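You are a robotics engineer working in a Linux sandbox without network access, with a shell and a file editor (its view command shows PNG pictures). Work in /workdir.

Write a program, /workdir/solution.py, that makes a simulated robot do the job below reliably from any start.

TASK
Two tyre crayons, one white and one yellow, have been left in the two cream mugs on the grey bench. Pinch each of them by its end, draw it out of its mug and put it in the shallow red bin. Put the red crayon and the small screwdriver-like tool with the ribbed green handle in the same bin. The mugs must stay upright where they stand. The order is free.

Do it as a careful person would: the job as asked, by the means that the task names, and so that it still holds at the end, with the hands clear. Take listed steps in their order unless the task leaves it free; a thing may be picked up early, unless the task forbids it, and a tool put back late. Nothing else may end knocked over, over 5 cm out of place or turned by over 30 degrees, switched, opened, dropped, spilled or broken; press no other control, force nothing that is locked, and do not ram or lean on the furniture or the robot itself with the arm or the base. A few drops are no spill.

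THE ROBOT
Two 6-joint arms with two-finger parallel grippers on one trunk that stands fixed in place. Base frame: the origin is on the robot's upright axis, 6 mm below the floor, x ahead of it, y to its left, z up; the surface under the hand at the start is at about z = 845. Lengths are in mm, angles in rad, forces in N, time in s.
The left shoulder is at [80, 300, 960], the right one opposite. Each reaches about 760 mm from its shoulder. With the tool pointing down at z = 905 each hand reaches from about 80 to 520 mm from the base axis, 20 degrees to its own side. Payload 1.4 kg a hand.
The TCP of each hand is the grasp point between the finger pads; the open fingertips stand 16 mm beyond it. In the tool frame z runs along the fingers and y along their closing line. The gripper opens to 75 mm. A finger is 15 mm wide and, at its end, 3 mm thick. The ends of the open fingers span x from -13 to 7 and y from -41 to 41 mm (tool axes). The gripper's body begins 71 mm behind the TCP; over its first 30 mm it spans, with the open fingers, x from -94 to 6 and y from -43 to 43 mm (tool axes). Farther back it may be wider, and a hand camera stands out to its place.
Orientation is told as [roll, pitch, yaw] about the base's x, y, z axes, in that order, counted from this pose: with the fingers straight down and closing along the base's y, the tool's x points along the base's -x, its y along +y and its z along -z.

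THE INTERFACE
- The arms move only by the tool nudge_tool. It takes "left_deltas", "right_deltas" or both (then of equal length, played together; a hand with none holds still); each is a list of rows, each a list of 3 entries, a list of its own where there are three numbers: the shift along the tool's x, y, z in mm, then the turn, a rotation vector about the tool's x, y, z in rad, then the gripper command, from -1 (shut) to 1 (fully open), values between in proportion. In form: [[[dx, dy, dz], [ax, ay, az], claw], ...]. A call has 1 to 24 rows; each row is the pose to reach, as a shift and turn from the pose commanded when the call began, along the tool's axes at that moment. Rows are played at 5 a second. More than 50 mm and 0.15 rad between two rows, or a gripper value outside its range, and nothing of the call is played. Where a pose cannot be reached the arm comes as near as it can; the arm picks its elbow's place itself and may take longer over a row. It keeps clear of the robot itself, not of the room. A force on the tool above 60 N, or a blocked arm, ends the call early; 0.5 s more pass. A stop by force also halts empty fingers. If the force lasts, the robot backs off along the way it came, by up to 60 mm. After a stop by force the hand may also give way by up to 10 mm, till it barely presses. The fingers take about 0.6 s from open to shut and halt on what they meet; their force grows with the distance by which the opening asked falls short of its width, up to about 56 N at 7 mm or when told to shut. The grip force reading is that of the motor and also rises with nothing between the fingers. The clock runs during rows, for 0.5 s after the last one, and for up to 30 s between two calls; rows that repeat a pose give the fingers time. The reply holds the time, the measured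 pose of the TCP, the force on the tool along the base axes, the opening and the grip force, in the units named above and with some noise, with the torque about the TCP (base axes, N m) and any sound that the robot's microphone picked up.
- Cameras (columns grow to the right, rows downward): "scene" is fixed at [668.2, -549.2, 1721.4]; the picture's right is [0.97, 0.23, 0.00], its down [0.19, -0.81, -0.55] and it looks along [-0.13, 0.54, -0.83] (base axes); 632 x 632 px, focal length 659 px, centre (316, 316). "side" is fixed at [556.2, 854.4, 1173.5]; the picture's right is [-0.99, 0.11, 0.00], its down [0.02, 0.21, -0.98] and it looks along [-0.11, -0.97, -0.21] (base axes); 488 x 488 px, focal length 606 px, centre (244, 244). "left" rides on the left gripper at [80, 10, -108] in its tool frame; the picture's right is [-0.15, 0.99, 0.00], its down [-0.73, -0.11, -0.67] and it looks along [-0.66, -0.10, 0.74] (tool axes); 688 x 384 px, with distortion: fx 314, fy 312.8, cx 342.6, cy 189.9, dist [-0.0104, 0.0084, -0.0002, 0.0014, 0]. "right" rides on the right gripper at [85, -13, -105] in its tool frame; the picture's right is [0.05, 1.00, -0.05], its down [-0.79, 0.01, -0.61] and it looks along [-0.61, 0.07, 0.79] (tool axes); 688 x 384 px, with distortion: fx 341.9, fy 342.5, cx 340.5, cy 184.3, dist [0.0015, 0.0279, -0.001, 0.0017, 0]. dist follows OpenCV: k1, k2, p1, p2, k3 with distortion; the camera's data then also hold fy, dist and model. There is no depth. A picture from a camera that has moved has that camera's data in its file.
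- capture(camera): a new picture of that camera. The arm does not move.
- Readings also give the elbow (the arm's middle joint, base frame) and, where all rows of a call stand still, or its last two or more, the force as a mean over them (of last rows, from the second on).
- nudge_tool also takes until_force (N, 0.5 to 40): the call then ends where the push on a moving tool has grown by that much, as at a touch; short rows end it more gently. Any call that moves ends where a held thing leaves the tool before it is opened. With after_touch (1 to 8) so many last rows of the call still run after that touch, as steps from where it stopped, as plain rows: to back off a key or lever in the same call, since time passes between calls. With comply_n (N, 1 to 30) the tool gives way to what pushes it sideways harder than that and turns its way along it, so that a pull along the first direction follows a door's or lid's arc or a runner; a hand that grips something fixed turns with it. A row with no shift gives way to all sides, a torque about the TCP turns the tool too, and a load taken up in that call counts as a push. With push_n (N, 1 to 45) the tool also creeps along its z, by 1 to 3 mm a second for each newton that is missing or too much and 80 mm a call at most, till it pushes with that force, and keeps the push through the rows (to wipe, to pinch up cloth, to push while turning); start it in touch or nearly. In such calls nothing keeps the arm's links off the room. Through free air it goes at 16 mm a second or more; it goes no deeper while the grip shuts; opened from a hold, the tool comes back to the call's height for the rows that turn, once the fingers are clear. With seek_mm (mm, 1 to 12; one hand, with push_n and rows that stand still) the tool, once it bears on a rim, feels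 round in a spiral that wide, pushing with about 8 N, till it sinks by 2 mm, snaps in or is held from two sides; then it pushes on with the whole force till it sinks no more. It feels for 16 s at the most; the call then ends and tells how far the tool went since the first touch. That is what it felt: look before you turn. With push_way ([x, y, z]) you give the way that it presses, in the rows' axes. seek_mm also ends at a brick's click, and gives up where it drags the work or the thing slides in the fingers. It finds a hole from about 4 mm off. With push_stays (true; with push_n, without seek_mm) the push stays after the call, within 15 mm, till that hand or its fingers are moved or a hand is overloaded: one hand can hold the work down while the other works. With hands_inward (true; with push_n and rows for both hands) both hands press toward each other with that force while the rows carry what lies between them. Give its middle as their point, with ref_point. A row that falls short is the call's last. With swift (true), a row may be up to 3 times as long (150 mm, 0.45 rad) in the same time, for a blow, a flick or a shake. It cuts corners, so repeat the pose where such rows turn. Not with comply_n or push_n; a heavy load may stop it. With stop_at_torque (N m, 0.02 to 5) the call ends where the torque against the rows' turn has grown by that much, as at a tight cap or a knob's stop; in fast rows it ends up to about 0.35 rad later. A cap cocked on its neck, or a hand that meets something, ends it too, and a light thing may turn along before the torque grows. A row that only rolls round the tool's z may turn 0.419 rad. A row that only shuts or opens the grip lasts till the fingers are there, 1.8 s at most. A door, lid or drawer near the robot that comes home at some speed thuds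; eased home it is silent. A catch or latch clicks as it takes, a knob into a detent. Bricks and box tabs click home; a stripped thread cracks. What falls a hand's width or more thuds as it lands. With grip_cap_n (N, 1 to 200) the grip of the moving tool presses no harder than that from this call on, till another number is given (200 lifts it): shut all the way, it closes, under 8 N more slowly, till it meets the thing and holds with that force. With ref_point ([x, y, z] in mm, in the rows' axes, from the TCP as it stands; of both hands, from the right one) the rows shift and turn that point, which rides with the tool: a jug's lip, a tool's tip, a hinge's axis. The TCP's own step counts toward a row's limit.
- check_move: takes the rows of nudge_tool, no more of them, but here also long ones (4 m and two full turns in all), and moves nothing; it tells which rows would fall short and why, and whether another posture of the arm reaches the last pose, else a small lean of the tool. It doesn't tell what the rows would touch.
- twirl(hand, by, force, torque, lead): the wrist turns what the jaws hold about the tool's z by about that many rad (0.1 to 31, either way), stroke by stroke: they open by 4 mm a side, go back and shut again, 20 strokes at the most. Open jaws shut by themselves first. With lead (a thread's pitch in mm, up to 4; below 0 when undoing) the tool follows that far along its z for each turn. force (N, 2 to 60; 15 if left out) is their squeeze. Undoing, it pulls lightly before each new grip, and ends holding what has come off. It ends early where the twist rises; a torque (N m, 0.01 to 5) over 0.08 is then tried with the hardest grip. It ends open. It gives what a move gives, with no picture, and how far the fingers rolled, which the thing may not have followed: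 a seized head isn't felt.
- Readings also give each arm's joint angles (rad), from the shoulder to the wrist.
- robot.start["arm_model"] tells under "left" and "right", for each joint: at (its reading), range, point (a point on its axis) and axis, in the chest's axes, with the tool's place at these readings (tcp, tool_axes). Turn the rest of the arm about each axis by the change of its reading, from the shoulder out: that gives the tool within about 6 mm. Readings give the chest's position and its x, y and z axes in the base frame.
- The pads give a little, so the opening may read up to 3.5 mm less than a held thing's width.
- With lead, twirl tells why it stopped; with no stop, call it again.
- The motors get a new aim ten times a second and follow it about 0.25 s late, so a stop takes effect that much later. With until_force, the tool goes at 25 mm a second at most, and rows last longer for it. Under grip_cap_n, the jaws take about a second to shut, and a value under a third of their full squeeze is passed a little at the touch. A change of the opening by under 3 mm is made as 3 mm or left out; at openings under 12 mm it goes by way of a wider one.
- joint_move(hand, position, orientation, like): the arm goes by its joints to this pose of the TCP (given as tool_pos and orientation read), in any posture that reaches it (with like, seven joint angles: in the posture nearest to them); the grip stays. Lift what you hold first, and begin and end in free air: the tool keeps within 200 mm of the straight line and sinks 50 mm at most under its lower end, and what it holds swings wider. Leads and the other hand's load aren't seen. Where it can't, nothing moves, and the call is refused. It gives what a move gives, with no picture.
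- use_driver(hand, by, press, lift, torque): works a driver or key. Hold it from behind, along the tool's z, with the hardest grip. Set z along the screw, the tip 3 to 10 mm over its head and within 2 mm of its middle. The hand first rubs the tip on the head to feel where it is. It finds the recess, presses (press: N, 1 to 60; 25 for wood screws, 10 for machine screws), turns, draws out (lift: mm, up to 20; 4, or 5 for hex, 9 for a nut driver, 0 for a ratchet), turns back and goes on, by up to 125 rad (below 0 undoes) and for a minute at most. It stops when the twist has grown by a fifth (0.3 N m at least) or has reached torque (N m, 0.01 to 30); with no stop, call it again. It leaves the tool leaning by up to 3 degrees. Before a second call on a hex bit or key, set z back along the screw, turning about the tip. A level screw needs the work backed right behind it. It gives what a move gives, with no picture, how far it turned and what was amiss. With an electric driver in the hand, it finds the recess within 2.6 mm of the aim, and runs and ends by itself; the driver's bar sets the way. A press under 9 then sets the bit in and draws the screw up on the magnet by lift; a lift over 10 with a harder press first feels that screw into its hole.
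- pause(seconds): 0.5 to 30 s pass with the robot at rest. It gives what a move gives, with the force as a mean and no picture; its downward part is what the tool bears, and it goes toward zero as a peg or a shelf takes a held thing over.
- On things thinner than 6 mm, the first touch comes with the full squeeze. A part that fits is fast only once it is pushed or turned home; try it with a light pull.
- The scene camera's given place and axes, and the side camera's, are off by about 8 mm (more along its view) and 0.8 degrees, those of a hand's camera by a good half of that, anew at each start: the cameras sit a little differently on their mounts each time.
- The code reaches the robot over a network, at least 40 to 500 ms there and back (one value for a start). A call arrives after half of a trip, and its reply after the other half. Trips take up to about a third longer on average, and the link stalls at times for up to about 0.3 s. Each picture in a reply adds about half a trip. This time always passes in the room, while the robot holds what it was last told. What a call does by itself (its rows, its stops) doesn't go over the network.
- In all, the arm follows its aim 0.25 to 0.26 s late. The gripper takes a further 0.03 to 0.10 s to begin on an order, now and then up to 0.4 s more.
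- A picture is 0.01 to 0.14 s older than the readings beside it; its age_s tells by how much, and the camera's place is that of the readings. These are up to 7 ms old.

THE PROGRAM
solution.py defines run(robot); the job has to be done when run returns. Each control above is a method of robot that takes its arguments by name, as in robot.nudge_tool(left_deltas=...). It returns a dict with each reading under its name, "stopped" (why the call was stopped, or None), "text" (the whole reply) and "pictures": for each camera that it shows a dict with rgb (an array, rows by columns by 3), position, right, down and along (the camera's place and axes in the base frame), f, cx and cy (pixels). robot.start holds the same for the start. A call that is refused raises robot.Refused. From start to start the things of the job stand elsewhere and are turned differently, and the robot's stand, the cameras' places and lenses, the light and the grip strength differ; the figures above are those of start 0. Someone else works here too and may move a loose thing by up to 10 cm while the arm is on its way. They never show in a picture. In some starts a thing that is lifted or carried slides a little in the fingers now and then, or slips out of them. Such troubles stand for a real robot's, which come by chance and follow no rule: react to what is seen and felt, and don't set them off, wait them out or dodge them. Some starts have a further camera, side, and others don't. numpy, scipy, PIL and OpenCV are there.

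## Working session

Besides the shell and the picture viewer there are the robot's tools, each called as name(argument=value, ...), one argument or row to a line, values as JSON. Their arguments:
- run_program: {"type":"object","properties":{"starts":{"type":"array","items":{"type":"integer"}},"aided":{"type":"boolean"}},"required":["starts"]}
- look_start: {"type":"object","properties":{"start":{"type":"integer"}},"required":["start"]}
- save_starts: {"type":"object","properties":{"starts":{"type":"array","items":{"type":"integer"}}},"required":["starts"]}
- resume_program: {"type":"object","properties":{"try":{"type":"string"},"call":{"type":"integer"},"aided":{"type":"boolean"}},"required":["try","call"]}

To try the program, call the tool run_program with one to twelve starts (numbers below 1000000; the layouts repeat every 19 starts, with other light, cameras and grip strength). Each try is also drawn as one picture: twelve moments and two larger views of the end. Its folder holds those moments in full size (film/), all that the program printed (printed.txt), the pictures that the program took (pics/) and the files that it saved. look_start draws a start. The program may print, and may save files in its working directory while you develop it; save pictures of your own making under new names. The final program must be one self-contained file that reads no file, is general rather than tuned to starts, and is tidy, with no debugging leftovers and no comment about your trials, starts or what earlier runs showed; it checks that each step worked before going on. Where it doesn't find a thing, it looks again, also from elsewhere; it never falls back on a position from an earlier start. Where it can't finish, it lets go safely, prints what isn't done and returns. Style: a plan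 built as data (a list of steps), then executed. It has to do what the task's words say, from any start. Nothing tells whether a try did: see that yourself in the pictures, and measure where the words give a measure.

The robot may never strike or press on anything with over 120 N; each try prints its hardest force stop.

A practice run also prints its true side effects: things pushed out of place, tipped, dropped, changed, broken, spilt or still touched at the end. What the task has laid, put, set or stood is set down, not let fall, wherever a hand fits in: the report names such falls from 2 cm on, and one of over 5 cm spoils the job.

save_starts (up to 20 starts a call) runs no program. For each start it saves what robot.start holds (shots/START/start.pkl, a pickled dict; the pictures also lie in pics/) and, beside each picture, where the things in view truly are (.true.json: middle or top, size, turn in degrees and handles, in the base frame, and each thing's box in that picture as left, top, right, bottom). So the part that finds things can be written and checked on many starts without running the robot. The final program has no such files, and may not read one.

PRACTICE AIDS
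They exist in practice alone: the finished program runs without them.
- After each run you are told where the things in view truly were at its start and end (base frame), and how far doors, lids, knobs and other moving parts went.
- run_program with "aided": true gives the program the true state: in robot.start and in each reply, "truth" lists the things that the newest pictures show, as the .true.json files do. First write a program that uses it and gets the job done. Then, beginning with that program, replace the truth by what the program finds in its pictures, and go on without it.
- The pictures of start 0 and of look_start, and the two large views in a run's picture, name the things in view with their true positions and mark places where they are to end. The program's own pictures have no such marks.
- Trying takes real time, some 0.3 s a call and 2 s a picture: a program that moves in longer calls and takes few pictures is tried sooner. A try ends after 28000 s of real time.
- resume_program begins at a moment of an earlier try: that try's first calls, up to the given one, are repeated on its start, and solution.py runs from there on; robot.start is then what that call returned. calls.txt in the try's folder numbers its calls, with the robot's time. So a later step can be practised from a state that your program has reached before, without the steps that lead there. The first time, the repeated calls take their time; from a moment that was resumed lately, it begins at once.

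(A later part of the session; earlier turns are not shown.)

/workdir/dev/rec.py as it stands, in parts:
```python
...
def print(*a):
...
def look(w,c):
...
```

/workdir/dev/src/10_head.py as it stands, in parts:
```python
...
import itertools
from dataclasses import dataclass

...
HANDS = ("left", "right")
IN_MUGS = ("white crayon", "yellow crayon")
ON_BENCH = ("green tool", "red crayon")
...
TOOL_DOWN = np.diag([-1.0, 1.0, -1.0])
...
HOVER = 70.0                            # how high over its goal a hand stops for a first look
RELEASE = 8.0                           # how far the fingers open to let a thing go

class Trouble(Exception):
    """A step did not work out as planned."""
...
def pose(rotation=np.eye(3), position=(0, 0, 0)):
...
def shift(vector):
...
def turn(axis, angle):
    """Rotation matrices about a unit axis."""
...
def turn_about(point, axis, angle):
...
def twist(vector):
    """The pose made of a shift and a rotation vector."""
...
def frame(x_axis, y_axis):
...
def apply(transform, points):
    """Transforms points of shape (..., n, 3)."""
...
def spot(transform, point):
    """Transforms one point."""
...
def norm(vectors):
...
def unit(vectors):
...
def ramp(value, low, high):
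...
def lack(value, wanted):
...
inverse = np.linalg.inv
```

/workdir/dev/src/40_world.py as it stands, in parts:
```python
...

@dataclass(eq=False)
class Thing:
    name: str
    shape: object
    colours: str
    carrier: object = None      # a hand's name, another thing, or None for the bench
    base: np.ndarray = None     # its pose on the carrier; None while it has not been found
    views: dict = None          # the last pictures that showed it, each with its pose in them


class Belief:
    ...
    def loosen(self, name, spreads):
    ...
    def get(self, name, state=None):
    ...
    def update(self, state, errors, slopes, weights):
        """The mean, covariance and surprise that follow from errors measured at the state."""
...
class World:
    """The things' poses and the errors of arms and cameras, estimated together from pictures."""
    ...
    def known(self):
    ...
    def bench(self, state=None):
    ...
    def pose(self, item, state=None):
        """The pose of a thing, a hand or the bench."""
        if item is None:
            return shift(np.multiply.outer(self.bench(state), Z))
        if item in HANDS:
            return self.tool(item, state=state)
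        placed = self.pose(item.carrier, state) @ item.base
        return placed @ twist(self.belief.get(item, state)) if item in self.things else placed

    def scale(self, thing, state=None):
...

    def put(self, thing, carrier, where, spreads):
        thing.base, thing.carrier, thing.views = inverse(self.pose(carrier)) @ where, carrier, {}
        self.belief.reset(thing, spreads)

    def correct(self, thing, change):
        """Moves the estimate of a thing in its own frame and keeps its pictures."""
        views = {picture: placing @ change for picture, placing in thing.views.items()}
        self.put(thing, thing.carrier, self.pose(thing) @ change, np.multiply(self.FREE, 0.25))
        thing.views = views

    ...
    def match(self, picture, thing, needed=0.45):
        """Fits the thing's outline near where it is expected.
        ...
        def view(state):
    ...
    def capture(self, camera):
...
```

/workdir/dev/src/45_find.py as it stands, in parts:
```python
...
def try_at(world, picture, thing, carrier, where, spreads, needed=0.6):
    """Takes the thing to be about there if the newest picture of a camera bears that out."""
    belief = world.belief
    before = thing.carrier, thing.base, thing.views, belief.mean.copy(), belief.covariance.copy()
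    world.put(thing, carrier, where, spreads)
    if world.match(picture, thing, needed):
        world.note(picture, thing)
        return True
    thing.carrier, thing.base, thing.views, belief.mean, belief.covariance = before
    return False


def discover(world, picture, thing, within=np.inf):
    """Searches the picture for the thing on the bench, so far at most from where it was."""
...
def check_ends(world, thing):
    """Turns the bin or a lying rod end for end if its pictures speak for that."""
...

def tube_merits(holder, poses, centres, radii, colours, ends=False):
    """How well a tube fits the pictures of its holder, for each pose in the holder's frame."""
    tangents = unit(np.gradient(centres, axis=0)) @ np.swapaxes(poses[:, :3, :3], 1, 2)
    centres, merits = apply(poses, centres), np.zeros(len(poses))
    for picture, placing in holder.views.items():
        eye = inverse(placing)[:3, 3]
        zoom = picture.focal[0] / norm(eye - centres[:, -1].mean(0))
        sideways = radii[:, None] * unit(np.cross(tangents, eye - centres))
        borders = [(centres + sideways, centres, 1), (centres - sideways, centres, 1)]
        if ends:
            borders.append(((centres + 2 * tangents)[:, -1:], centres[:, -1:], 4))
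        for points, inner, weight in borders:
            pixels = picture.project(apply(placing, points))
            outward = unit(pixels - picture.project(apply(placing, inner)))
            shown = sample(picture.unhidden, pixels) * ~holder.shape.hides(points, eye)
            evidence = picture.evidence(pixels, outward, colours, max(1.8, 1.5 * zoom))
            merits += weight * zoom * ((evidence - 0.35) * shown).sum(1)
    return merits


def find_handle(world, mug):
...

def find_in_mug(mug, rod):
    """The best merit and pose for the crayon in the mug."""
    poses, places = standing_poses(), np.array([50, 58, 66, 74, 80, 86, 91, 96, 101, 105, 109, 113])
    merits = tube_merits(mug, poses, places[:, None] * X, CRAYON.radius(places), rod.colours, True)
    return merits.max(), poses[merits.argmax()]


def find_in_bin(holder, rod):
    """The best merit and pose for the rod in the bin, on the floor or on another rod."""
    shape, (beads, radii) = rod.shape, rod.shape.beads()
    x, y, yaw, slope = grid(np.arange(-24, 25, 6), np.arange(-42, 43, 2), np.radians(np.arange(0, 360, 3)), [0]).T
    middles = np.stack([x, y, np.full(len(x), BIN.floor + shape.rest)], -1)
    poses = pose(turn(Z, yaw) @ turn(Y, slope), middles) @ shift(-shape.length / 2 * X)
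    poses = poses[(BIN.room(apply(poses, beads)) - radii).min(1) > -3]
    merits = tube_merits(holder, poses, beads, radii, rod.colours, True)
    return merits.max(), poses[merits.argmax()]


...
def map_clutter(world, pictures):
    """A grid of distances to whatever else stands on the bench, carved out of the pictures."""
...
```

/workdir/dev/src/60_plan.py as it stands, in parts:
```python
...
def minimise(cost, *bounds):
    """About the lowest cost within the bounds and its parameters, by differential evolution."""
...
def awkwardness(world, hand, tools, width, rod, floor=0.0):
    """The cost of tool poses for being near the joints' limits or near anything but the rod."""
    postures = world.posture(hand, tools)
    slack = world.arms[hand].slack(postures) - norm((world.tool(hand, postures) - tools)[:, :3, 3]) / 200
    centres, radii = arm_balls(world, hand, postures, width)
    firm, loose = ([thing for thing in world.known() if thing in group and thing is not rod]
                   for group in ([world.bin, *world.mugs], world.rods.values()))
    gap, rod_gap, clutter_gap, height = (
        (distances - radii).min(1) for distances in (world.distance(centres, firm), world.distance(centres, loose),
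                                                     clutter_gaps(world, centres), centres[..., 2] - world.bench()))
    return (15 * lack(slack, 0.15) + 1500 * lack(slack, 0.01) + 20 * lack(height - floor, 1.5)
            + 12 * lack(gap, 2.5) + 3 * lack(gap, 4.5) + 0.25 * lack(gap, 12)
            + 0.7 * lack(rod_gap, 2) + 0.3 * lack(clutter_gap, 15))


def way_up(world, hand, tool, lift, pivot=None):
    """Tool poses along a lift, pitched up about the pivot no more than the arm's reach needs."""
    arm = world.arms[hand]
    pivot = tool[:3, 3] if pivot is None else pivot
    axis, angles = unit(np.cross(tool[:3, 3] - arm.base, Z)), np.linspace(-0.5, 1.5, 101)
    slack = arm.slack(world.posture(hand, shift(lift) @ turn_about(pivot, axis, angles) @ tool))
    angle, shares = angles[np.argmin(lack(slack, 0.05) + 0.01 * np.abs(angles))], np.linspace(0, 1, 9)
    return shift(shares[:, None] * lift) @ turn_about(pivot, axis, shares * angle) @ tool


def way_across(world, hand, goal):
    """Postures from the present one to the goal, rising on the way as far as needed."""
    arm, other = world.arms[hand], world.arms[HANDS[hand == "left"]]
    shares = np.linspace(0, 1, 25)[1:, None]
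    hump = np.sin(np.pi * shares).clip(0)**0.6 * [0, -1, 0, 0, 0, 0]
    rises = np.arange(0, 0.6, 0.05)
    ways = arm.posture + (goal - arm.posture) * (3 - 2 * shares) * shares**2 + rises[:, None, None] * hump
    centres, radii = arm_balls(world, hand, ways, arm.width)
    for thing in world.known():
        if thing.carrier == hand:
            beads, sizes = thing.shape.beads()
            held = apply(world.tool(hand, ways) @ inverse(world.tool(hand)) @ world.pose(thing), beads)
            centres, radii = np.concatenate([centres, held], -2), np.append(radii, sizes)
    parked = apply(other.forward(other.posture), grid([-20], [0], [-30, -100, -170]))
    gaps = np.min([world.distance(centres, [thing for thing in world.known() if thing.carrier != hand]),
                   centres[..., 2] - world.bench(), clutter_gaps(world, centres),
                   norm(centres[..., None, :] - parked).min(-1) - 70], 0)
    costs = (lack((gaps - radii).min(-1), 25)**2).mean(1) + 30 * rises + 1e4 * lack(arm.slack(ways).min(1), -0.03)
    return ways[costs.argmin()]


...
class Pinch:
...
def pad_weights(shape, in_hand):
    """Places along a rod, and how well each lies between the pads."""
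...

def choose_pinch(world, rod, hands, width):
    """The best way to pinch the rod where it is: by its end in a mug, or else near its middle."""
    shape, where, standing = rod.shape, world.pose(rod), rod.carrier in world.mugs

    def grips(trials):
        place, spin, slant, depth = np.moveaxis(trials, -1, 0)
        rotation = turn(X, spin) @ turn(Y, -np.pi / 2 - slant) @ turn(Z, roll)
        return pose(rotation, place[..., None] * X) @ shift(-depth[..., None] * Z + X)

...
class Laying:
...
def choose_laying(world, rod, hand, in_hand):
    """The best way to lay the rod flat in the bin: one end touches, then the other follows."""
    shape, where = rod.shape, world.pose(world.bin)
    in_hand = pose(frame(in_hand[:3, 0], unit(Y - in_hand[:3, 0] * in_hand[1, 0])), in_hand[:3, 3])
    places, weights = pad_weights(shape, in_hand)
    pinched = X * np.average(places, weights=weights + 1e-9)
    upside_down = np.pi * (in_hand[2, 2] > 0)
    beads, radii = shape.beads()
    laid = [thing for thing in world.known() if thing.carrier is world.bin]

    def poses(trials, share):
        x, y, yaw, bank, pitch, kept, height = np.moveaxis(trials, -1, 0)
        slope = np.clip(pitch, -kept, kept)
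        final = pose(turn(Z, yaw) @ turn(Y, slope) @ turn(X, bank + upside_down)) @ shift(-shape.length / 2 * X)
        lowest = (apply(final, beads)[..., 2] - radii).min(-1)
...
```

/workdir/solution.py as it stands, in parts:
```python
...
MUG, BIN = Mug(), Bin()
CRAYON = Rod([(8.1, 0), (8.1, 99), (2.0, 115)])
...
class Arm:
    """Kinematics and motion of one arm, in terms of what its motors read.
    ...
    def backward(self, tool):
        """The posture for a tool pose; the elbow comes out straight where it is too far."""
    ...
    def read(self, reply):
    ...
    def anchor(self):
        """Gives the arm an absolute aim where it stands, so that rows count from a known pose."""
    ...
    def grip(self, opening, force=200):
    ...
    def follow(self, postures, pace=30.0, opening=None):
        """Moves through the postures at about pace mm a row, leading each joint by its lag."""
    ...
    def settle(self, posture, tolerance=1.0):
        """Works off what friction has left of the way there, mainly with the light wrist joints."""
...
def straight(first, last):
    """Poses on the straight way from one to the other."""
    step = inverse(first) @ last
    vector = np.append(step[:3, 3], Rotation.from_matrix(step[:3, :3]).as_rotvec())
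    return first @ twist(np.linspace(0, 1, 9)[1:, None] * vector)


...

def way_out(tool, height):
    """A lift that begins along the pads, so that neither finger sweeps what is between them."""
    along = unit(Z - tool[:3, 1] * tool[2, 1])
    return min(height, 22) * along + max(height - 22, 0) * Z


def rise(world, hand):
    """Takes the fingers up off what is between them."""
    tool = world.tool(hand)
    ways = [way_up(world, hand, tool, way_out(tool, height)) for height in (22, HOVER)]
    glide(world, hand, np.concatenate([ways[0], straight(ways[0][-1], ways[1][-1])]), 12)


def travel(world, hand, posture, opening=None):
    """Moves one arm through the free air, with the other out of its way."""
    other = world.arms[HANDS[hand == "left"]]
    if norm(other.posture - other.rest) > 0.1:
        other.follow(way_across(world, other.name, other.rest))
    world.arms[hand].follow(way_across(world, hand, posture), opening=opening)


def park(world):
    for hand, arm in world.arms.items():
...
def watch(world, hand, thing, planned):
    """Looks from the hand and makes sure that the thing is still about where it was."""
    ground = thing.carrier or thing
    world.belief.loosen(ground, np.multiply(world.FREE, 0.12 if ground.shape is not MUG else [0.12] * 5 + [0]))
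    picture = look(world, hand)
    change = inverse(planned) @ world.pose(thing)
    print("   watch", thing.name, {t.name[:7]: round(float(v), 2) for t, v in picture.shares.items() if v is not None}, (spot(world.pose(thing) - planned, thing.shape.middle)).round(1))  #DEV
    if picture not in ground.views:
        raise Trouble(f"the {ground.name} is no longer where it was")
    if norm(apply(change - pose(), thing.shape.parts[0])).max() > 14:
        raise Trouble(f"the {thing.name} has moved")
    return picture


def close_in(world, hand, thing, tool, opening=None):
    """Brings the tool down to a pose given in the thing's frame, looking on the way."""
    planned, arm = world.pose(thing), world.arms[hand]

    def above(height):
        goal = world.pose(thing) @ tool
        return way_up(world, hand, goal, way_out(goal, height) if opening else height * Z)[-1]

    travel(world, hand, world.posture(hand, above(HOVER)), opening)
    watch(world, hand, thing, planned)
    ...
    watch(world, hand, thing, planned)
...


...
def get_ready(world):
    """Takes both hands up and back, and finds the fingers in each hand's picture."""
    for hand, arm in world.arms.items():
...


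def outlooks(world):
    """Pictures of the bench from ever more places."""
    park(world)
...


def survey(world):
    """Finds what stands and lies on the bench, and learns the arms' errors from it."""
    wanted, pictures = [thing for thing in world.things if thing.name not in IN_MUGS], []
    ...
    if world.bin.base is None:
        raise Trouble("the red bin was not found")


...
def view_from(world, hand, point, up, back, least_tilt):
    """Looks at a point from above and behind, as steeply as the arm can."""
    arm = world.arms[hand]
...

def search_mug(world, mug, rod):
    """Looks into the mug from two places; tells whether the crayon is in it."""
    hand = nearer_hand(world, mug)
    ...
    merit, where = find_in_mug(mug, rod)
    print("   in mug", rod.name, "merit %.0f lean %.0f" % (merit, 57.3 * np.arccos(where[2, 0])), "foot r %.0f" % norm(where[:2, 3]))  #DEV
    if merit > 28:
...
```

```bash
cd /workdir && python3 - <<'EOF'
p='dev/src/40_world.py'
s=open(p).read()
s=s.replace('''    views: dict = None          # the last pictures that showed it, each with its pose in them
''','''    views: dict = field(default_factory=dict)   # the last pictures that showed it, with its pose in them
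    pivot: float = 0.0          # the place along its x about which it may turn
''')
s=s.replace('''        return placed @ twist(self.belief.get(item, state)) if item in self.things else placed
''','''        if item not in self.things:
            return placed
        return placed @ shift(item.pivot * X) @ twist(self.belief.get(item, state)) @ shift(-item.pivot * X)
''')
s=s.replace('''    def put(self, thing, carrier, where, spreads):
        thing.base, thing.carrier, thing.views = inverse(self.pose(carrier)) @ where, carrier, {}
''','''    def put(self, thing, carrier, where, spreads, pivot=None):
        thing.base, thing.carrier, thing.views = inverse(self.pose(carrier)) @ where, carrier, {}
        thing.pivot = thing.shape.middle[0] if pivot is None else pivot
''')
s=s.replace('''    def correct(self, thing, change):''','''    def forget(self, thing):
        thing.base, thing.carrier, thing.views = None, None, {}

    def correct(self, thing, change):''')
open(p,'w').write(s)

p='dev/src/10_head.py'
s=open(p).read()
s=s.replace("import dataclass","import dataclass, field")
s=s.replace('''RELEASE = 8.0 ''','''FIRM, LIGHT = 22.0, 4.0                 # squeeze to carry a thing, and to let it turn between the pads
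APPROACH = 12.0                         # how much wider than a thing the fingers come to it
RELEASE = 8.0 ''')
open(p,'w').write(s)

p='dev/src/45_find.py'
s=open(p).read()
s=s.replace('''    before = thing.carrier, thing.base, thing.views, belief.mean.copy(), belief.covariance.copy()
''','''    was, before = dict(vars(thing)), (belief.mean.copy(), belief.covariance.copy())
''')
s=s.replace('''    thing.carrier, thing.base, thing.views, belief.mean, belief.covariance = before
''','''    vars(thing).update(was)
    belief.mean, belief.covariance = before
''')
s=s.replace('''def tube_merits(holder, poses, centres, radii, colours, ends=False):
    """How well a tube fits the pictures of its holder, for each pose in the holder's frame."""''','''def tube_merits(holder, poses, centres, radii, colours, ends=False, count=8):
    """How well a tube fits the last pictures of its holder, for each pose in the holder's frame."""''')
s=s.replace("for picture, placing in holder.views.items():","for picture, placing in list(holder.views.items())[-count:]:")
s=s.replace("def find_in_mug(mug, rod):","def find_in_mug(mug, rod, count):").replace("rod.colours, True)\n    return merits.max(), poses[merits.argmax()]\n\n\ndef find_in_bin(holder, rod)","rod.colours, True, count)\n    return merits.max(), poses[merits.argmax()]\n\n\ndef find_in_bin(holder, rod, count)")
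s=s.replace("tube_merits(holder, poses, beads, radii, rod.colours, True)","tube_merits(holder, poses, beads, radii, rod.colours, True, count)")
open(p,'w').write(s)

p='dev/src/60_plan.py'
s=open(p).read()
s=s.replace('''    return (15 * lack(slack, 0.15) + 1500 * lack(slack, 0.01) + 20 * lack(height - floor, 1.5)
''','''    return (15 * lack(slack, 0.15) + 1500 * lack(slack, 0.01) + 8 * postures[:, 4]**4 + 20 * lack(height - floor, 1.5)
''')
a=s.index('def way_up');b=s.index('def way_across')
s=s[:a]+'''def way_out(tool, height):
    """A lift that begins along the pads, so that neither finger sweeps what is between them.

    A hand that lies flat also backs off, to keep the place in view.
    """
    _, closing, forward = np.moveaxis(tool[..., :3, :3], -1, 0)
    away = unit(Z - forward * ramp(forward[..., 2:], -0.7, -0.45))
    along = unit(away - closing * (away * closing).sum(-1, keepdims=True))
    return min(height, NEAR) * along + max(height - NEAR, 0) * away


def way_up(world, hand, tool, lift, pivot=None, wanted=0.0):
    """Tool poses along a lift, pitched up about the pivot as wanted or as the arm's reach needs."""
    arm = world.arms[hand]
    pivot = tool[:3, 3] if pivot is None else pivot
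    axis, angles = unit(np.cross(tool[:3, 3] - arm.base, Z)), np.linspace(-0.5, 1.5, 101)
    slack = arm.slack(world.posture(hand, shift(lift) @ turn_about(pivot, axis, angles) @ tool))
    angle, shares = angles[np.argmin(lack(slack, 0.05) + 0.01 * np.abs(angles - wanted))], np.linspace(0, 1, 9)
    return shift(shares[:, None] * lift) @ turn_about(pivot, axis, shares * angle) @ tool


'''+s[b:]
a=s.index('def choose_pinch');b=s.index('@dataclass\nclass Laying')
s=s[:a]+'''def pinched_place(shape, in_hand):
    places, weights = pad_weights(shape, in_hand)
    return np.average(places, weights=weights + 1e-9)


def choose_pinch(world, rod, hands, skew=0.0):
    """The best way to pinch the rod where it is: by its end in a mug, or else near its middle.

    The pads may lie askew to it by as much as skew.
    """
    shape, where, standing = rod.shape, world.pose(rod), rod.carrier in world.mugs
    width = 2 * shape.rest + APPROACH

    def grips(trials):
        place, spin, slant, depth, askew = np.moveaxis(trials, -1, 0)
        rotation = turn(X, spin) @ turn(Z, askew) @ turn(Y, -np.pi / 2 - slant) @ turn(Z, roll)
        return pose(rotation, place[..., None] * X) @ shift(-depth[..., None] * Z + X)

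    def covers(grip):
        places, weights = pad_weights(shape, inverse(grip))
        return weights @ (places < shape.body), weights @ (places >= shape.body)

    def cost(trials):
        tools, (thick, thin) = where @ grips(trials), covers(grips(trials))
        place, _, slant, depth, askew = trials.T
        if skew:
            costs = 2.5 * lack(thick + thin, 18) + 20 * askew**2 + 40 * lack(-tools[:, 2, 2], 0.65)
        elif standing:
            costs = 1.5 * lack(thick + 0.3 * thin, 20) + 12 * np.abs(slant - 1.15)
        else:
            costs = 0.02 * (place - 0.55 * shape.body)**2 + 2.5 * lack(-depth, -8) + 4 * (slant - np.pi / 2)**2
        return (costs + 15 * tools[:, 2, 1]**2 + 200 * lack(-tools[:, 2, 2], 0.35)
                + np.maximum(*(awkwardness(world, hand, shift(way_out(tools, height)) @ tools, width, rod)
                               for height in (0, NEAR))))

    bounds = ([(88, 114), (-3.5, 3.5), (-0.3, 1.5), (2, 13), (-skew, skew)] if standing else
              [(15, shape.body - 12), (-0.9, 0.9), (0.5, 2.65), (6, 15), (0, 0)])
    options = []
    for hand, roll in itertools.product(hands, [0] if standing else [0, np.pi]):
        value, best = minimise(cost, *bounds)
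        options.append(Pinch(value + 10 * hands.index(hand), hand, grips(best), covers(grips(best))[0]))
        options[-1].p = best  #DEV
    return min(options, key=lambda option: option.cost)


'''+s[b:]
s=s.replace('''    places, weights = pad_weights(shape, in_hand)
    pinched = X * np.average(places, weights=weights + 1e-9)
''','''    pinched = X * pinched_place(shape, in_hand)
''')
s=s.replace('''    in_hand = pose(frame(in_hand[:3, 0], unit(Y - in_hand[:3, 0] * in_hand[1, 0])), in_hand[:3, 3])
''','')
open(p,'w').write(s)
EOF
cat > dev/src/70_steps.py <<'EOF'
# -------------------------------------------------------------------------------- moves

def straight(first, last):
    """Poses on the straight way from one to the other."""
    step = inverse(first) @ last
    vector = np.append(step[:3, 3], Rotation.from_matrix(step[:3, :3]).as_rotvec())
    return first @ twist(np.linspace(0, 1, 9)[1:, None] * vector)


def apart(shape, first, second):
    """How far a shape at one pose is from itself at another."""
    return norm(apply(first - second, np.vstack(shape.parts))).max()


def glide(world, hand, tools, pace=9.0):
    world.arms[hand].follow(world.posture(hand, tools), pace)


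def rise(world, hand):
    """Takes the fingers up off what is between them."""
    tool = world.tool(hand)
    near, far = (way_up(world, hand, tool, way_out(tool, height)) for height in (NEAR, HOVER))
    glide(world, hand, np.concatenate([near, straight(near[-1], far[-1])]), 12)


def park(world, hands=HANDS):
    for hand in hands:
        arm = world.arms[hand]
        if norm(arm.posture - arm.rest) > 0.1:
            arm.follow(way_across(world, hand, arm.rest))


def travel(world, hand, posture, opening=None):
    """Moves one arm through the free air, with the other out of its way."""
    park(world, set(HANDS) - {hand})
    holding = any(thing.carrier == hand for thing in world.known())
    world.arms[hand].follow(way_across(world, hand, posture), opening=None if holding else opening)


def nearer_first(world, thing):
    return sorted(HANDS, key=lambda hand: norm(world.middle(thing) - world.arms[hand].base))


def view_from(world, hand, point, up, back, least_tilt=0.0):
    """Looks at a point from above and behind, as steeply as the arm can."""
    arm = world.arms[hand]
    heading = turn(Z, np.arctan2(*(point - arm.base)[1::-1]))
    tilts = np.arange(least_tilt, 1.5, 0.05)
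    postures = world.posture(hand, pose(heading @ turn(Y, -tilts) @ TOOL_DOWN, point + heading @ [-back, 0, up]))
    travel(world, hand, postures[np.argmax(np.minimum(arm.slack(postures), 0))], 40)
    return look(world, hand)


def outlooks(world):
    """Pictures of the bench from ever more places."""
    park(world)
    yield look(world, "scene")
    for hand, arm in world.arms.items():
        for posture in arm.outlooks:
            travel(world, hand, posture, 3)
            yield look(world, hand)


def seek(world, thing):
    """Looks round until the thing is seen on the bench; tells whether it was."""
    return any(picture in thing.views or discover(world, picture, thing) for picture in outlooks(world))


def watch(world, hand, thing, planned):
    """Looks from the hand and makes sure that the thing is still about where it was."""
    ground = thing.carrier or thing
    world.belief.loosen(ground, [1.5, 1.5, 0, 0, 0, 0.015 * (ground.shape is not MUG)])
    picture = look(world, hand)
    print("   watch", thing.name, {t.name[:7]: round(float(v), 2) for t, v in picture.shares.items() if v is not None}, (spot(world.pose(thing) - planned, thing.shape.middle)).round(1))  #DEV
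    if picture not in ground.views and picture not in thing.views:
        raise Trouble(f"the {ground.name} is not to be seen where it was")
    if apart(thing.shape, planned, world.pose(thing)) > 14:
        raise Trouble(f"the {thing.name} has moved")


def close_in(world, hand, thing, tool, opening=None, check=lambda: None):
    """Brings the tool down to a pose given in the thing's frame, looking on the way."""
    planned, arm = world.pose(thing), world.arms[hand]

    def above(height):
        goal = world.pose(thing) @ tool
        steeper = min(0.85 - np.arccos(-goal[2, 2]), 0) if opening and height > NEAR else 0
        return way_up(world, hand, goal, way_out(goal, height) if opening else height * Z, None, steeper)[-1]

    travel(world, hand, world.posture(hand, above(HOVER)), opening)
    check()
    watch(world, hand, thing, planned)
    glide(world, hand, straight(world.tool(hand), above(NEAR)))
    watch(world, hand, thing, planned)
    arm.settle(world.posture(hand, above(NEAR)), 2.5)
    glide(world, hand, straight(world.tool(hand), world.pose(thing) @ tool), 5)
    watch(world, hand, thing, planned)
    arm.settle(world.posture(hand, world.pose(thing) @ tool), 1.2)


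def take(world, rod, pinch, force):
    """Closes the fingers on the rod."""
    T = world.pose(rod) @ pinch.grip  #DEV
    print("   pinch", rod.name, pinch.hand, "cost %.0f cover %.0f tilt %.0f bank %.0f" % (pinch.cost, pinch.cover, 57.3 * np.arccos(-T[2, 2]), 57.3 * np.arcsin(T[2, 1])), pinch.p.round(2))  #DEV
    if pinch.cost > 120:
        raise Trouble(f"no hand can get at the {rod.name}")
    close_in(world, pinch.hand, rod, pinch.grip, 2 * rod.shape.rest + APPROACH)
    world.arms[pinch.hand].grip(0, force)
    print("   width", world.arms[pinch.hand].width)  #DEV


def feel(world, rod):
    """Makes sure that the rod's thick part is between the fingers."""
    if not -6 < world.arms[rod.carrier].width - 2 * rod.shape.rest < 4:
        world.forget(rod)
        raise Trouble(f"the {rod.name} is not in the fingers")


def search_mug(world, mug, rod):
    """Looks into the mug from two places; tells whether the crayon is in it."""
    hand = nearer_first(world, mug)[0]
    pictures = [view_from(world, hand, spot(world.pose(mug), MUG.height * Z), *place)
                for place in ((130, 110, 0), (65, 25, 0.7))]
    if not all(picture in mug.views for picture in pictures):
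        raise Trouble("a mug is not to be seen where it was")
    find_handle(world, mug)
    merit, where = find_in_mug(mug, rod, 2)
    print("   in mug", rod.name, "merit %.0f lean %.0f" % (merit, 57.3 * np.arccos(where[2, 0])), "foot r %.0f" % norm(where[:2, 3]))  #DEV
    if merit > 22:
        world.put(rod, mug, world.pose(mug) @ where, [0.7, 1.2, 1.2, 0, 0.03, 0.03], CRAYON.body)
        world.match(pictures[-1], rod)
    return merit > 22


def search_bin(world, rod):
    """Looks into the bin from several places; tells whether the rod is in it."""
    for hand in nearer_first(world, world.bin):
        view_from(world, hand, world.middle(world.bin), 110, 30)
    seek(world, world.bin)
    merit, where = find_in_bin(world.bin, rod, 3)
    print("   in bin", rod.name, "merit %.0f" % merit, spot(where, rod.shape.middle).round())  #DEV
    if merit > 8:
        world.put(rod, world.bin, world.pose(world.bin) @ where, [3, 2, 2, 0, 0.03, 0.03])
    return merit > 8


# -------------------------------------------------------------------------------- steps

def get_ready(world):
    """Takes both hands up and back, and finds the fingers in each hand's picture."""
    for hand, arm in world.arms.items():
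        arm.follow(arm.backward(shift(np.linspace(0 * Z, 90 * Z, 9)) @ arm.forward(arm.posture)))
        arm.follow(np.linspace(arm.posture, arm.rest, 12))
        arm.anchor()
        world.capture(hand)


def survey(world):
    """Finds what stands and lies on the bench, and learns the arms' errors from it."""
    wanted, pictures = [thing for thing in world.things if thing.name not in IN_MUGS], []
    for picture in outlooks(world):
        pictures.append(picture)
        for thing in wanted:
            if thing.base is None and discover(world, picture, thing) and thing.shape is not MUG:
                check_ends(world, thing)
    for mug in world.mugs:
        if mug.views:
            find_handle(world, mug)
    world.clutter = map_clutter(world, pictures)
    if world.bin.base is None:
        raise Trouble("the red bin was not found")


def locate(world, rod):
    """Finds the rod as it is now: in a mug, on the bench or in the bin."""
    if rod.name in IN_MUGS:
        world.forget(rod)
        for mug in sorted(world.mugs, key=lambda mug: -find_in_mug(mug, rod, 8)[0]):
            if seek(world, mug) and search_mug(world, mug, rod):
                return
    if not seek(world, rod) and not search_bin(world, rod):
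        raise Trouble(f"the {rod.name} was not found")


def straighten(world, rod):
    """Stands a leaning crayon up in the middle of its mug, so that more of its end sticks out."""
    mug = rod.carrier
    for _ in range(4):
        if mug is None or choose_pinch(world, rod, nearer_first(world, mug)).cover > 10:
            return
        pinch = choose_pinch(world, rod, nearer_first(world, mug), 0.65)
        take(world, rod, pinch, LIGHT)
        hand, place, stands = pinch.hand, pinched_place(CRAYON, inverse(pinch.grip)), world.pose(rod)
        start, middle = spot(stands, place * X) * (X + Y), world.middle(mug) * (X + Y)
        wall = middle - 26 * unit(stands[:3, 0] * (X + Y) + 0.003 * (start - middle))
        way = np.vstack([np.linspace(start, wall, 12), np.linspace(wall, middle, 4)])
        leans = np.minimum.accumulate(np.minimum(norm(way - wall) / place, norm(stands[:2, 0])))
        heights = place * np.sqrt(1 - leans**2) + 7 * leans
        heights += np.interp(range(16), [0, 2, 14, 15], [0, 3, 3, 2]) - heights[0]
        tools = shift(way - start + heights[:, None] * Z) @ world.tool(hand)
        world.forget(rod)
        world.capture(hand)  #DEV
        glide(world, hand, tools[:12], 6)
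        world.capture(hand)  #DEV
        glide(world, hand, np.vstack([tools[12:], shift(-3 * Z) @ tools[-1:]]), 5)
        print("   width", world.arms[hand].width)  #DEV
        world.capture(hand)  #DEV
        world.arms[hand].grip(2 * CRAYON.rest + APPROACH)
        rise(world, hand)
        if not search_mug(world, mug, rod):
            raise Trouble(f"the {rod.name} is not to be seen in its mug")


def grasp(world, rod):
    pinch = choose_pinch(world, rod, nearer_first(world, rod))
    take(world, rod, pinch, FIRM)
    held = inverse(world.tool(pinch.hand)) @ world.pose(rod)
    place = pinched_place(rod.shape, held)
    centred = pose(frame(unit(held[:3, 0] * (X + Z)), Y), spot(held, place * X) * (X + Z)) @ shift(-place * X)
    world.put(rod, pinch.hand, world.tool(pinch.hand) @ centred, [2, 0.3, 1.5, 0, 0.03, 0.01], place)
    feel(world, rod)


def lift(world, rod):
    """Draws the rod straight up, out of the middle of its mug if it stands in one."""
    hand, butt = rod.carrier, world.pose(rod)[:3, 3]
    mugs = [mug for mug in world.mugs if mug.views and norm((world.middle(mug) - butt)[:2]) < MUG.lip]
    if mugs:
        way = spot(world.pose(mugs[0]), (MUG.height + 25) * Z) - butt
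        glide(world, hand, way_up(world, hand, world.tool(hand), way, butt), 12)
    else:
        rise(world, hand)
    feel(world, rod)


def lay(world, rod):
    """Lays the rod down in the bin and lets it go there."""
    hand = rod.carrier
    arm, in_hand = world.arms[hand], inverse(world.tool(hand)) @ world.pose(rod)

    def check_hold():
        feel(world, rod)
        world.belief.loosen(rod, [4, 0, 1, 0, 0.06, 0])
        picture = look(world, "scene")
        print("   held", picture.shares.get(rod), world.belief.get(rod), arm.width)  #DEV
        if apart(rod.shape, world.tool(hand) @ in_hand, world.pose(rod)) > 7:
            raise Trouble(f"the {rod.name} has shifted in the fingers")

    laying = choose_laying(world, rod, hand, in_hand)
    print("   laying cost %.0f swing %.0f fall %.0f" % (laying.cost, 57.3 * laying.swing, spot(laying.rod, 1.1 * rod.shape.middle)[2] - 3 - rod.shape.rest), laying.p.round(2))  #DEV
    if laying.cost > 150:
        raise Trouble(f"the {hand} hand cannot lay the {rod.name} in the bin")
    close_in(world, hand, world.bin, laying.tools[0], check=check_hold)
    feel(world, rod)
    if laying.swing:
        arm.grip(0, LIGHT)
        glide(world, hand, world.pose(world.bin) @ laying.tools, 6)
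        print("   width", arm.width)  #DEV
        world.capture(hand)  #DEV
    arm.grip(2 * rod.shape.rest + RELEASE)
    world.forget(rod)
    rise(world, hand)


def confirm(world, rod):
    if not search_bin(world, rod):
        raise Trouble(f"the {rod.name} is not to be seen in the bin")


EOF
cat > dev/src/80_run.py <<'EOF'
# --------------------------------------------------------------------------------- plan

@dataclass
class Step:
    action: object
    rod: Thing = None

    def carry_out(self, world):
        if self.rod is None:
            self.action(world)
        elif self.rod.carrier is not world.bin:
            self.action(world, self.rod)


def make_plan(world):
    plan = [Step(get_ready), Step(survey)]
    for name in IN_MUGS:
        plan += [Step(action, world.rods[name]) for action in (locate, straighten, grasp, lift, lay, confirm)]
    for name in ON_BENCH:
        plan += [Step(action, world.rods[name]) for action in (locate, grasp, lift, lay, confirm)]
    return plan + [Step(park)]


def back_off(world):
    """Takes a hand that is down among the things up again, open unless it holds a rod."""
    for hand, arm in world.arms.items():
        if not any(thing.carrier == hand for thing in world.known()) and arm.opening == 0:
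            arm.grip(arm.width + RELEASE)
        if world.tool(hand)[2, 3] < world.bench() + 135:
            rise(world, hand)


def run(robot):
    world = World(robot, {hand: Arm(robot, hand) for hand in HANDS})
    plan, index, troubles = make_plan(world), 0, []
    while index < len(plan):
        step = plan[index]
        try:
            step.carry_out(world)
            index += 1
        except (Trouble, robot.Refused) as trouble:
            print(f"{step.action.__name__}: {trouble}")
            troubles.append(step.rod)
            back_off(world)
            own = [place for place, other in enumerate(plan) if other.rod is step.rod]
            if troubles.count(step.rod) > 3:
                index = own[-1] + 1
            elif step.rod and step.rod.carrier not in HANDS:
                index = own[0]
    for rod in world.rods.values():
        if rod.carrier is not world.bin:
            print(f"Not done: the {rod.name} is not in the bin.")
EOF
cat > dev/build.sh <<'EOF'
cd /workdir
if [ "$1" = final ]; then cat dev/src/*.py | grep -v '#DEV$' > solution.py; else cat dev/src/*.py dev/rec.py > solution.py; fi
python3 -B -c "import solution"
EOF
sh dev/build.sh
```

```text
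(no output)
```

run_program(
  starts=[19,21,27,30],
  aided=true,
)

```text
start 19: the program crashed; ended at 46 s after 28 calls; force stops 0; side effects: none; picture: runs/012_start19/film.png
truly, at the start (base frame, mm): tyre crayon middle [516.0, 230.0, 854.0], turned -119.0 degrees; parts bin middle [660.0, 54.0, 870.0], turned -5.0 degrees; tyre crayon middle [593.0, 193.0, 910.0], turned 112.0 degrees; valve core driver middle [716.0, -286.0, 856.0], turned -143.0 degrees; tyre crayon middle [692.0, -108.0, 904.0], turned -95.0 degrees; mug middle [612.0, 189.0, 893.0], turned 10.0 degrees; mug middle [677.0, -110.0, 893.0], turned -160.0 degrees; funnel middle [407.0, -516.0, 908.0], turned 63.0 degrees; brake disc middle [542.0, 530.0, 868.0], turned -106.0 degrees; motor oil bottle middle [657.0, -576.0, 957.0], turned 102.0 degrees; oil filter middle [786.0, 210.0, 892.0], turned -91.0 degrees; lid middle [657.0, -576.0, 1061.0], turned 102.0 degrees
truly, at the end (base frame, mm): tyre crayon middle [516.0, 230.0, 854.0], turned -119.0 degrees; parts bin middle [660.0, 54.0, 870.0], turned -5.0 degrees; tyre crayon middle [593.0, 193.0, 910.0], turned 112.0 degrees; valve core driver middle [716.0, -286.0, 856.0], turned -143.0 degrees; tyre crayon middle [692.0, -108.0, 904.0], turned -95.0 degrees; mug middle [612.0, 189.0, 893.0], turned 10.0 degrees; mug middle [677.0, -110.0, 893.0], turned -160.0 degrees; oil filter middle [786.0, 210.0, 892.0], turned -91.0 degrees; oil filter middle [825.0, 105.0, 892.0], turned -49.0 degrees; funnel middle [407.0, -516.0, 908.0], turned 63.0 degrees; oil filter middle [855.0, -7.0, 892.0], turned -90.0 degrees; brake disc middle [542.0, 530.0, 868.0], turned -106.0 degrees; oil filter middle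 [809.0, -112.0, 892.0], turned -117.0 degrees
Traceback (most recent call last):
  File "solution.py", line 1463, in run
    try: _run(Rec(robot))
         ~~~~^^^^^^^^^^^^
  File "solution.py", line 1432, in run
    step.carry_out(world)
    ~~~~~~~~~~~~~~^^^^^^^
  File "solution.py", line 1405, in carry_out
    self.action(world, self.rod)
    ~~~~~~~~~~~^^^^^^^^^^^^^^^^^
  File "solution.py", line 1313, in straighten
    if mug is None or choose_pinch(world, rod, nearer_first(world, mug)).cover > 10:
                      ~~~~~~~~~~~~^^^^^^^^^^^^^^^^^^^^^^^^^^^^^^^^^^^^^^
  File "solution.py", line 1073, in choose_pinch
    value, best = minimise(cost, *bounds)
                  ~~~~~~~~^^^^^^^^^^^^^^^
  File "solution.py", line 920, in minimise
    kept = trials[np.argsort(cost(trials))[:25 * len(bounds)]]
                             ~~~~^^^^^^^^
  File "solution.py", line 1067, in cost
    for height in (0, NEAR))))
                      ^^^^
NameError: name 'NEAR' is not defined

start 21: the program crashed; ended at 44 s after 28 calls; force stops 0; side effects: none; picture: runs/012_start21/film.png
truly, at the start (base frame, mm): tyre crayon middle [521.0, 208.0, 841.0], turned -174.0 degrees; parts bin middle [670.0, -19.0, 856.0], turned -82.0 degrees; tyre crayon middle [471.0, 60.0, 896.0], turned -146.0 degrees; valve core driver middle [399.0, -269.0, 843.0], turned 179.0 degrees; tyre crayon middle [600.0, -232.0, 896.0], turned 105.0 degrees; mug middle [494.0, 54.0, 880.0], turned -52.0 degrees; mug middle [615.0, -234.0, 880.0], turned 49.0 degrees; funnel middle [410.0, -560.0, 895.0], turned 142.0 degrees; motor oil bottle middle [567.0, -560.0, 944.0], turned 71.0 degrees; brake disc middle [647.0, 536.0, 855.0], turned -75.0 degrees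; oil can middle [708.0, -476.0, 925.0], turned -141.0 degrees; lid middle [567.0, -560.0, 1048.0], turned 71.0 degrees; oil filter middle [818.0, -311.0, 879.0], turned -47.0 degrees; oil filter middle [815.0, 226.0, 879.0], turned -132.0 degrees; shop rag middle [430.0, -736.0, 834.0], its own corners [[546.0, -801.0, 833.0], [546.0, -798.0, 835.0], [308.0, -777.0, 835.0], [307.0, -779.0, 833.0]], 51% lying open; oil filter middle [830.0, -208.0, 879.0], turned -140.0 degrees
truly, at the end (base frame, mm): tyre crayon middle [521.0, 208.0, 841.0], turned -174.0 degrees; parts bin middle [670.0, -19.0, 856.0], turned -82.0 degrees; tyre crayon middle [471.0, 60.0, 896.0], turned -146.0 degrees; valve core driver middle [399.0, -269.0, 843.0], turned 179.0 degrees; tyre crayon middle [600.0, -232.0, 896.0], turned 105.0 degrees; mug middle [494.0, 54.0, 880.0], turned -52.0 degrees; mug middle [615.0, -234.0, 880.0], turned 49.0 degrees; funnel middle [410.0, -560.0, 895.0], turned 142.0 degrees; lid middle [567.0, -560.0, 1048.0], turned 71.0 degrees; oil filter middle [815.0, 226.0, 879.0], turned -132.0 degrees; motor oil bottle middle [567.0, -560.0, 944.0], turned 71.0 degrees; oil filter middle [860.0, 74.0, 879.0], turned -112.0 degrees; oil filter middle [842.0, -59.0, 879.0], turned -105.0 degrees
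Traceback (most recent call last):
  File "solution.py", line 1463, in run
    try: _run(Rec(robot))
         ~~~~^^^^^^^^^^^^
  File "solution.py", line 1432, in run
    step.carry_out(world)
    ~~~~~~~~~~~~~~^^^^^^^
  File "solution.py", line 1405, in carry_out
    self.action(world, self.rod)
    ~~~~~~~~~~~^^^^^^^^^^^^^^^^^
  File "solution.py", line 1313, in straighten
    if mug is None or choose_pinch(world, rod, nearer_first(world, mug)).cover > 10:
                      ~~~~~~~~~~~~^^^^^^^^^^^^^^^^^^^^^^^^^^^^^^^^^^^^^^
  File "solution.py", line 1073, in choose_pinch
    value, best = minimise(cost, *bounds)
                  ~~~~~~~~^^^^^^^^^^^^^^^
  File "solution.py", line 920, in minimise
    kept = trials[np.argsort(cost(trials))[:25 * len(bounds)]]
                             ~~~~^^^^^^^^
  File "solution.py", line 1067, in cost
    for height in (0, NEAR))))
                      ^^^^
NameError: name 'NEAR' is not defined

start 27: the program crashed; ended at 50 s after 28 calls; force stops 0; side effects: none; picture: runs/012_start27/film.png
truly, at the start (base frame, mm): tyre crayon middle [474.0, 255.0, 840.0], turned -128.0 degrees; parts bin middle [571.0, -26.0, 856.0], turned -48.0 degrees; tyre crayon middle [616.0, 194.0, 895.0], turned -96.0 degrees; valve core driver middle [513.0, -356.0, 843.0], turned -36.0 degrees; tyre crayon middle [669.0, -196.0, 896.0], turned 134.0 degrees; mug middle [639.0, 215.0, 879.0], turned 23.0 degrees; mug middle [697.0, -190.0, 879.0], turned 45.0 degrees; brake disc middle [562.0, 517.0, 855.0], turned -101.0 degrees; funnel middle [570.0, -535.0, 894.0], turned 89.0 degrees; oil filter middle [803.0, 300.0, 878.0], turned -136.0 degrees
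truly, at the end (base frame, mm): tyre crayon middle [474.0, 255.0, 840.0], turned -128.0 degrees; parts bin middle [571.0, -26.0, 856.0], turned -48.0 degrees; tyre crayon middle [616.0, 194.0, 895.0], turned -96.0 degrees; valve core driver middle [513.0, -356.0, 843.0], turned -36.0 degrees; tyre crayon middle [669.0, -196.0, 896.0], turned 134.0 degrees; mug middle [639.0, 215.0, 879.0], turned 23.0 degrees; mug middle [697.0, -190.0, 879.0], turned 45.0 degrees; oil filter middle [803.0, 300.0, 878.0], turned -136.0 degrees; oil filter middle [888.0, 135.0, 878.0], turned -103.0 degrees; brake disc middle [562.0, 517.0, 855.0], turned -101.0 degrees; oil filter middle [934.0, 27.0, 878.0], turned -123.0 degrees; funnel middle [570.0, -535.0, 894.0], turned 89.0 degrees
Traceback (most recent call last):
  File "solution.py", line 1463, in run
    try: _run(Rec(robot))
         ~~~~^^^^^^^^^^^^
  File "solution.py", line 1432, in run
    step.carry_out(world)
    ~~~~~~~~~~~~~~^^^^^^^
  File "solution.py", line 1405, in carry_out
    self.action(world, self.rod)
    ~~~~~~~~~~~^^^^^^^^^^^^^^^^^
  File "solution.py", line 1313, in straighten
    if mug is None or choose_pinch(world, rod, nearer_first(world, mug)).cover > 10:
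                      ~~~~~~~~~~~~^^^^^^^^^^^^^^^^^^^^^^^^^^^^^^^^^^^^^^
  File "solution.py", line 1073, in choose_pinch
    value, best = minimise(cost, *bounds)
                  ~~~~~~~~^^^^^^^^^^^^^^^
  File "solution.py", line 920, in minimise
    kept = trials[np.argsort(cost(trials))[:25 * len(bounds)]]
                             ~~~~^^^^^^^^
  File "solution.py", line 1067, in cost
    for height in (0, NEAR))))
                      ^^^^
NameError: name 'NEAR' is not defined

start 30: the program crashed; ended at 46 s after 28 calls; force stops 0; side effects: none; picture: runs/012_start30/film.png
truly, at the start (base frame, mm): tyre crayon middle [534.0, 339.0, 840.0], turned -163.0 degrees; parts bin middle [437.0, -8.0, 856.0], turned -175.0 degrees; tyre crayon middle [507.0, 217.0, 891.0], turned 66.0 degrees; valve core driver middle [409.0, -327.0, 843.0], turned 60.0 degrees; tyre crayon middle [461.0, -129.0, 896.0], turned -105.0 degrees; mug middle [491.0, 221.0, 879.0], turned 148.0 degrees; mug middle [458.0, -156.0, 879.0], turned -112.0 degrees; funnel middle [401.0, -481.0, 894.0], turned 83.0 degrees; brake disc middle [613.0, 537.0, 855.0], turned -35.0 degrees; oil filter middle [696.0, -209.0, 878.0], turned -56.0 degrees; oil filter middle [656.0, -67.0, 878.0], turned -38.0 degrees; motor oil bottle middle [656.0, -562.0, 943.0], turned 68.0 degrees; oil can middle [750.0, -473.0, 925.0], turned -74.0 degrees; shop rag middle [445.0, -721.0, 833.0], its own corners [[563.0, -783.0, 833.0], [563.0, -780.0, 834.0], [324.0, -766.0, 834.0], [323.0, -768.0, 833.0]], 51% lying open; oil filter middle [649.0, 253.0, 878.0], turned -45.0 degrees
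truly, at the end (base frame, mm): tyre crayon middle [534.0, 339.0, 840.0], turned -163.0 degrees; parts bin middle [437.0, -8.0, 856.0], turned -175.0 degrees; tyre crayon middle [507.0, 217.0, 891.0], turned 66.0 degrees; valve core driver middle [409.0, -327.0, 843.0], turned 60.0 degrees; tyre crayon middle [461.0, -129.0, 896.0], turned -105.0 degrees; mug middle [491.0, 221.0, 879.0], turned 148.0 degrees; mug middle [458.0, -156.0, 879.0], turned -112.0 degrees; oil filter middle [649.0, 253.0, 878.0], turned -45.0 degrees; oil filter middle [716.0, 129.0, 878.0], turned -144.0 degrees; funnel middle [401.0, -481.0, 894.0], turned 83.0 degrees; oil filter middle [733.0, 4.0, 878.0], turned -72.0 degrees; oil filter middle [656.0, -67.0, 878.0], turned -38.0 degrees; brake disc middle [613.0, 537.0, 855.0], turned -35.0 degrees
Traceback (most recent call last):
  File "solution.py", line 1463, in run
    try: _run(Rec(robot))
         ~~~~^^^^^^^^^^^^
  File "solution.py", line 1432, in run
    step.carry_out(world)
    ~~~~~~~~~~~~~~^^^^^^^
  File "solution.py", line 1405, in carry_out
    self.action(world, self.rod)
    ~~~~~~~~~~~^^^^^^^^^^^^^^^^^
  File "solution.py", line 1313, in straighten
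    if mug is None or choose_pinch(world, rod, nearer_first(world, mug)).cover > 10:
                      ~~~~~~~~~~~~^^^^^^^^^^^^^^^^^^^^^^^^^^^^^^^^^^^^^^
  File "solution.py", line 1073, in choose_pinch
    value, best = minimise(cost, *bounds)
                  ~~~~~~~~^^^^^^^^^^^^^^^
  File "solution.py", line 920, in minimise
    kept = trials[np.argsort(cost(trials))[:25 * len(bounds)]]
                             ~~~~^^^^^^^^
  File "solution.py", line 1067, in cost
    for height in (0, NEAR))))
                      ^^^^
NameError: name 'NEAR' is not defined
```

```bash
cd /workdir && sed -i 's/^HOVER = 70.0  .*/HOVER, NEAR = 70.0, 22.0                # how high over its goal a hand stops to look/' dev/src/10_head.py && cat > dev/names.py <<'EOF'
import dis,builtins,types,sys
src=open('/workdir/solution.py').read();c=compile(src,'s','exec');g={'__name__':'__main__'};exec(c,g)
def walk(c):
    for i in dis.get_instructions(c):
        if i.opname=='LOAD_GLOBAL' and i.argval not in g and not hasattr(builtins,i.argval): print('UNDEFINED',i.argval,c.co_name)
    for k in c.co_consts:
        if isinstance(k,types.CodeType): walk(k)
walk(c);print(len(src.splitlines()),'lines')
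EOF
sed -i 's|python3 -B -c "import solution"|python3 dev/names.py|' dev/build.sh; sh dev/build.sh
```

```text
1475 lines
```

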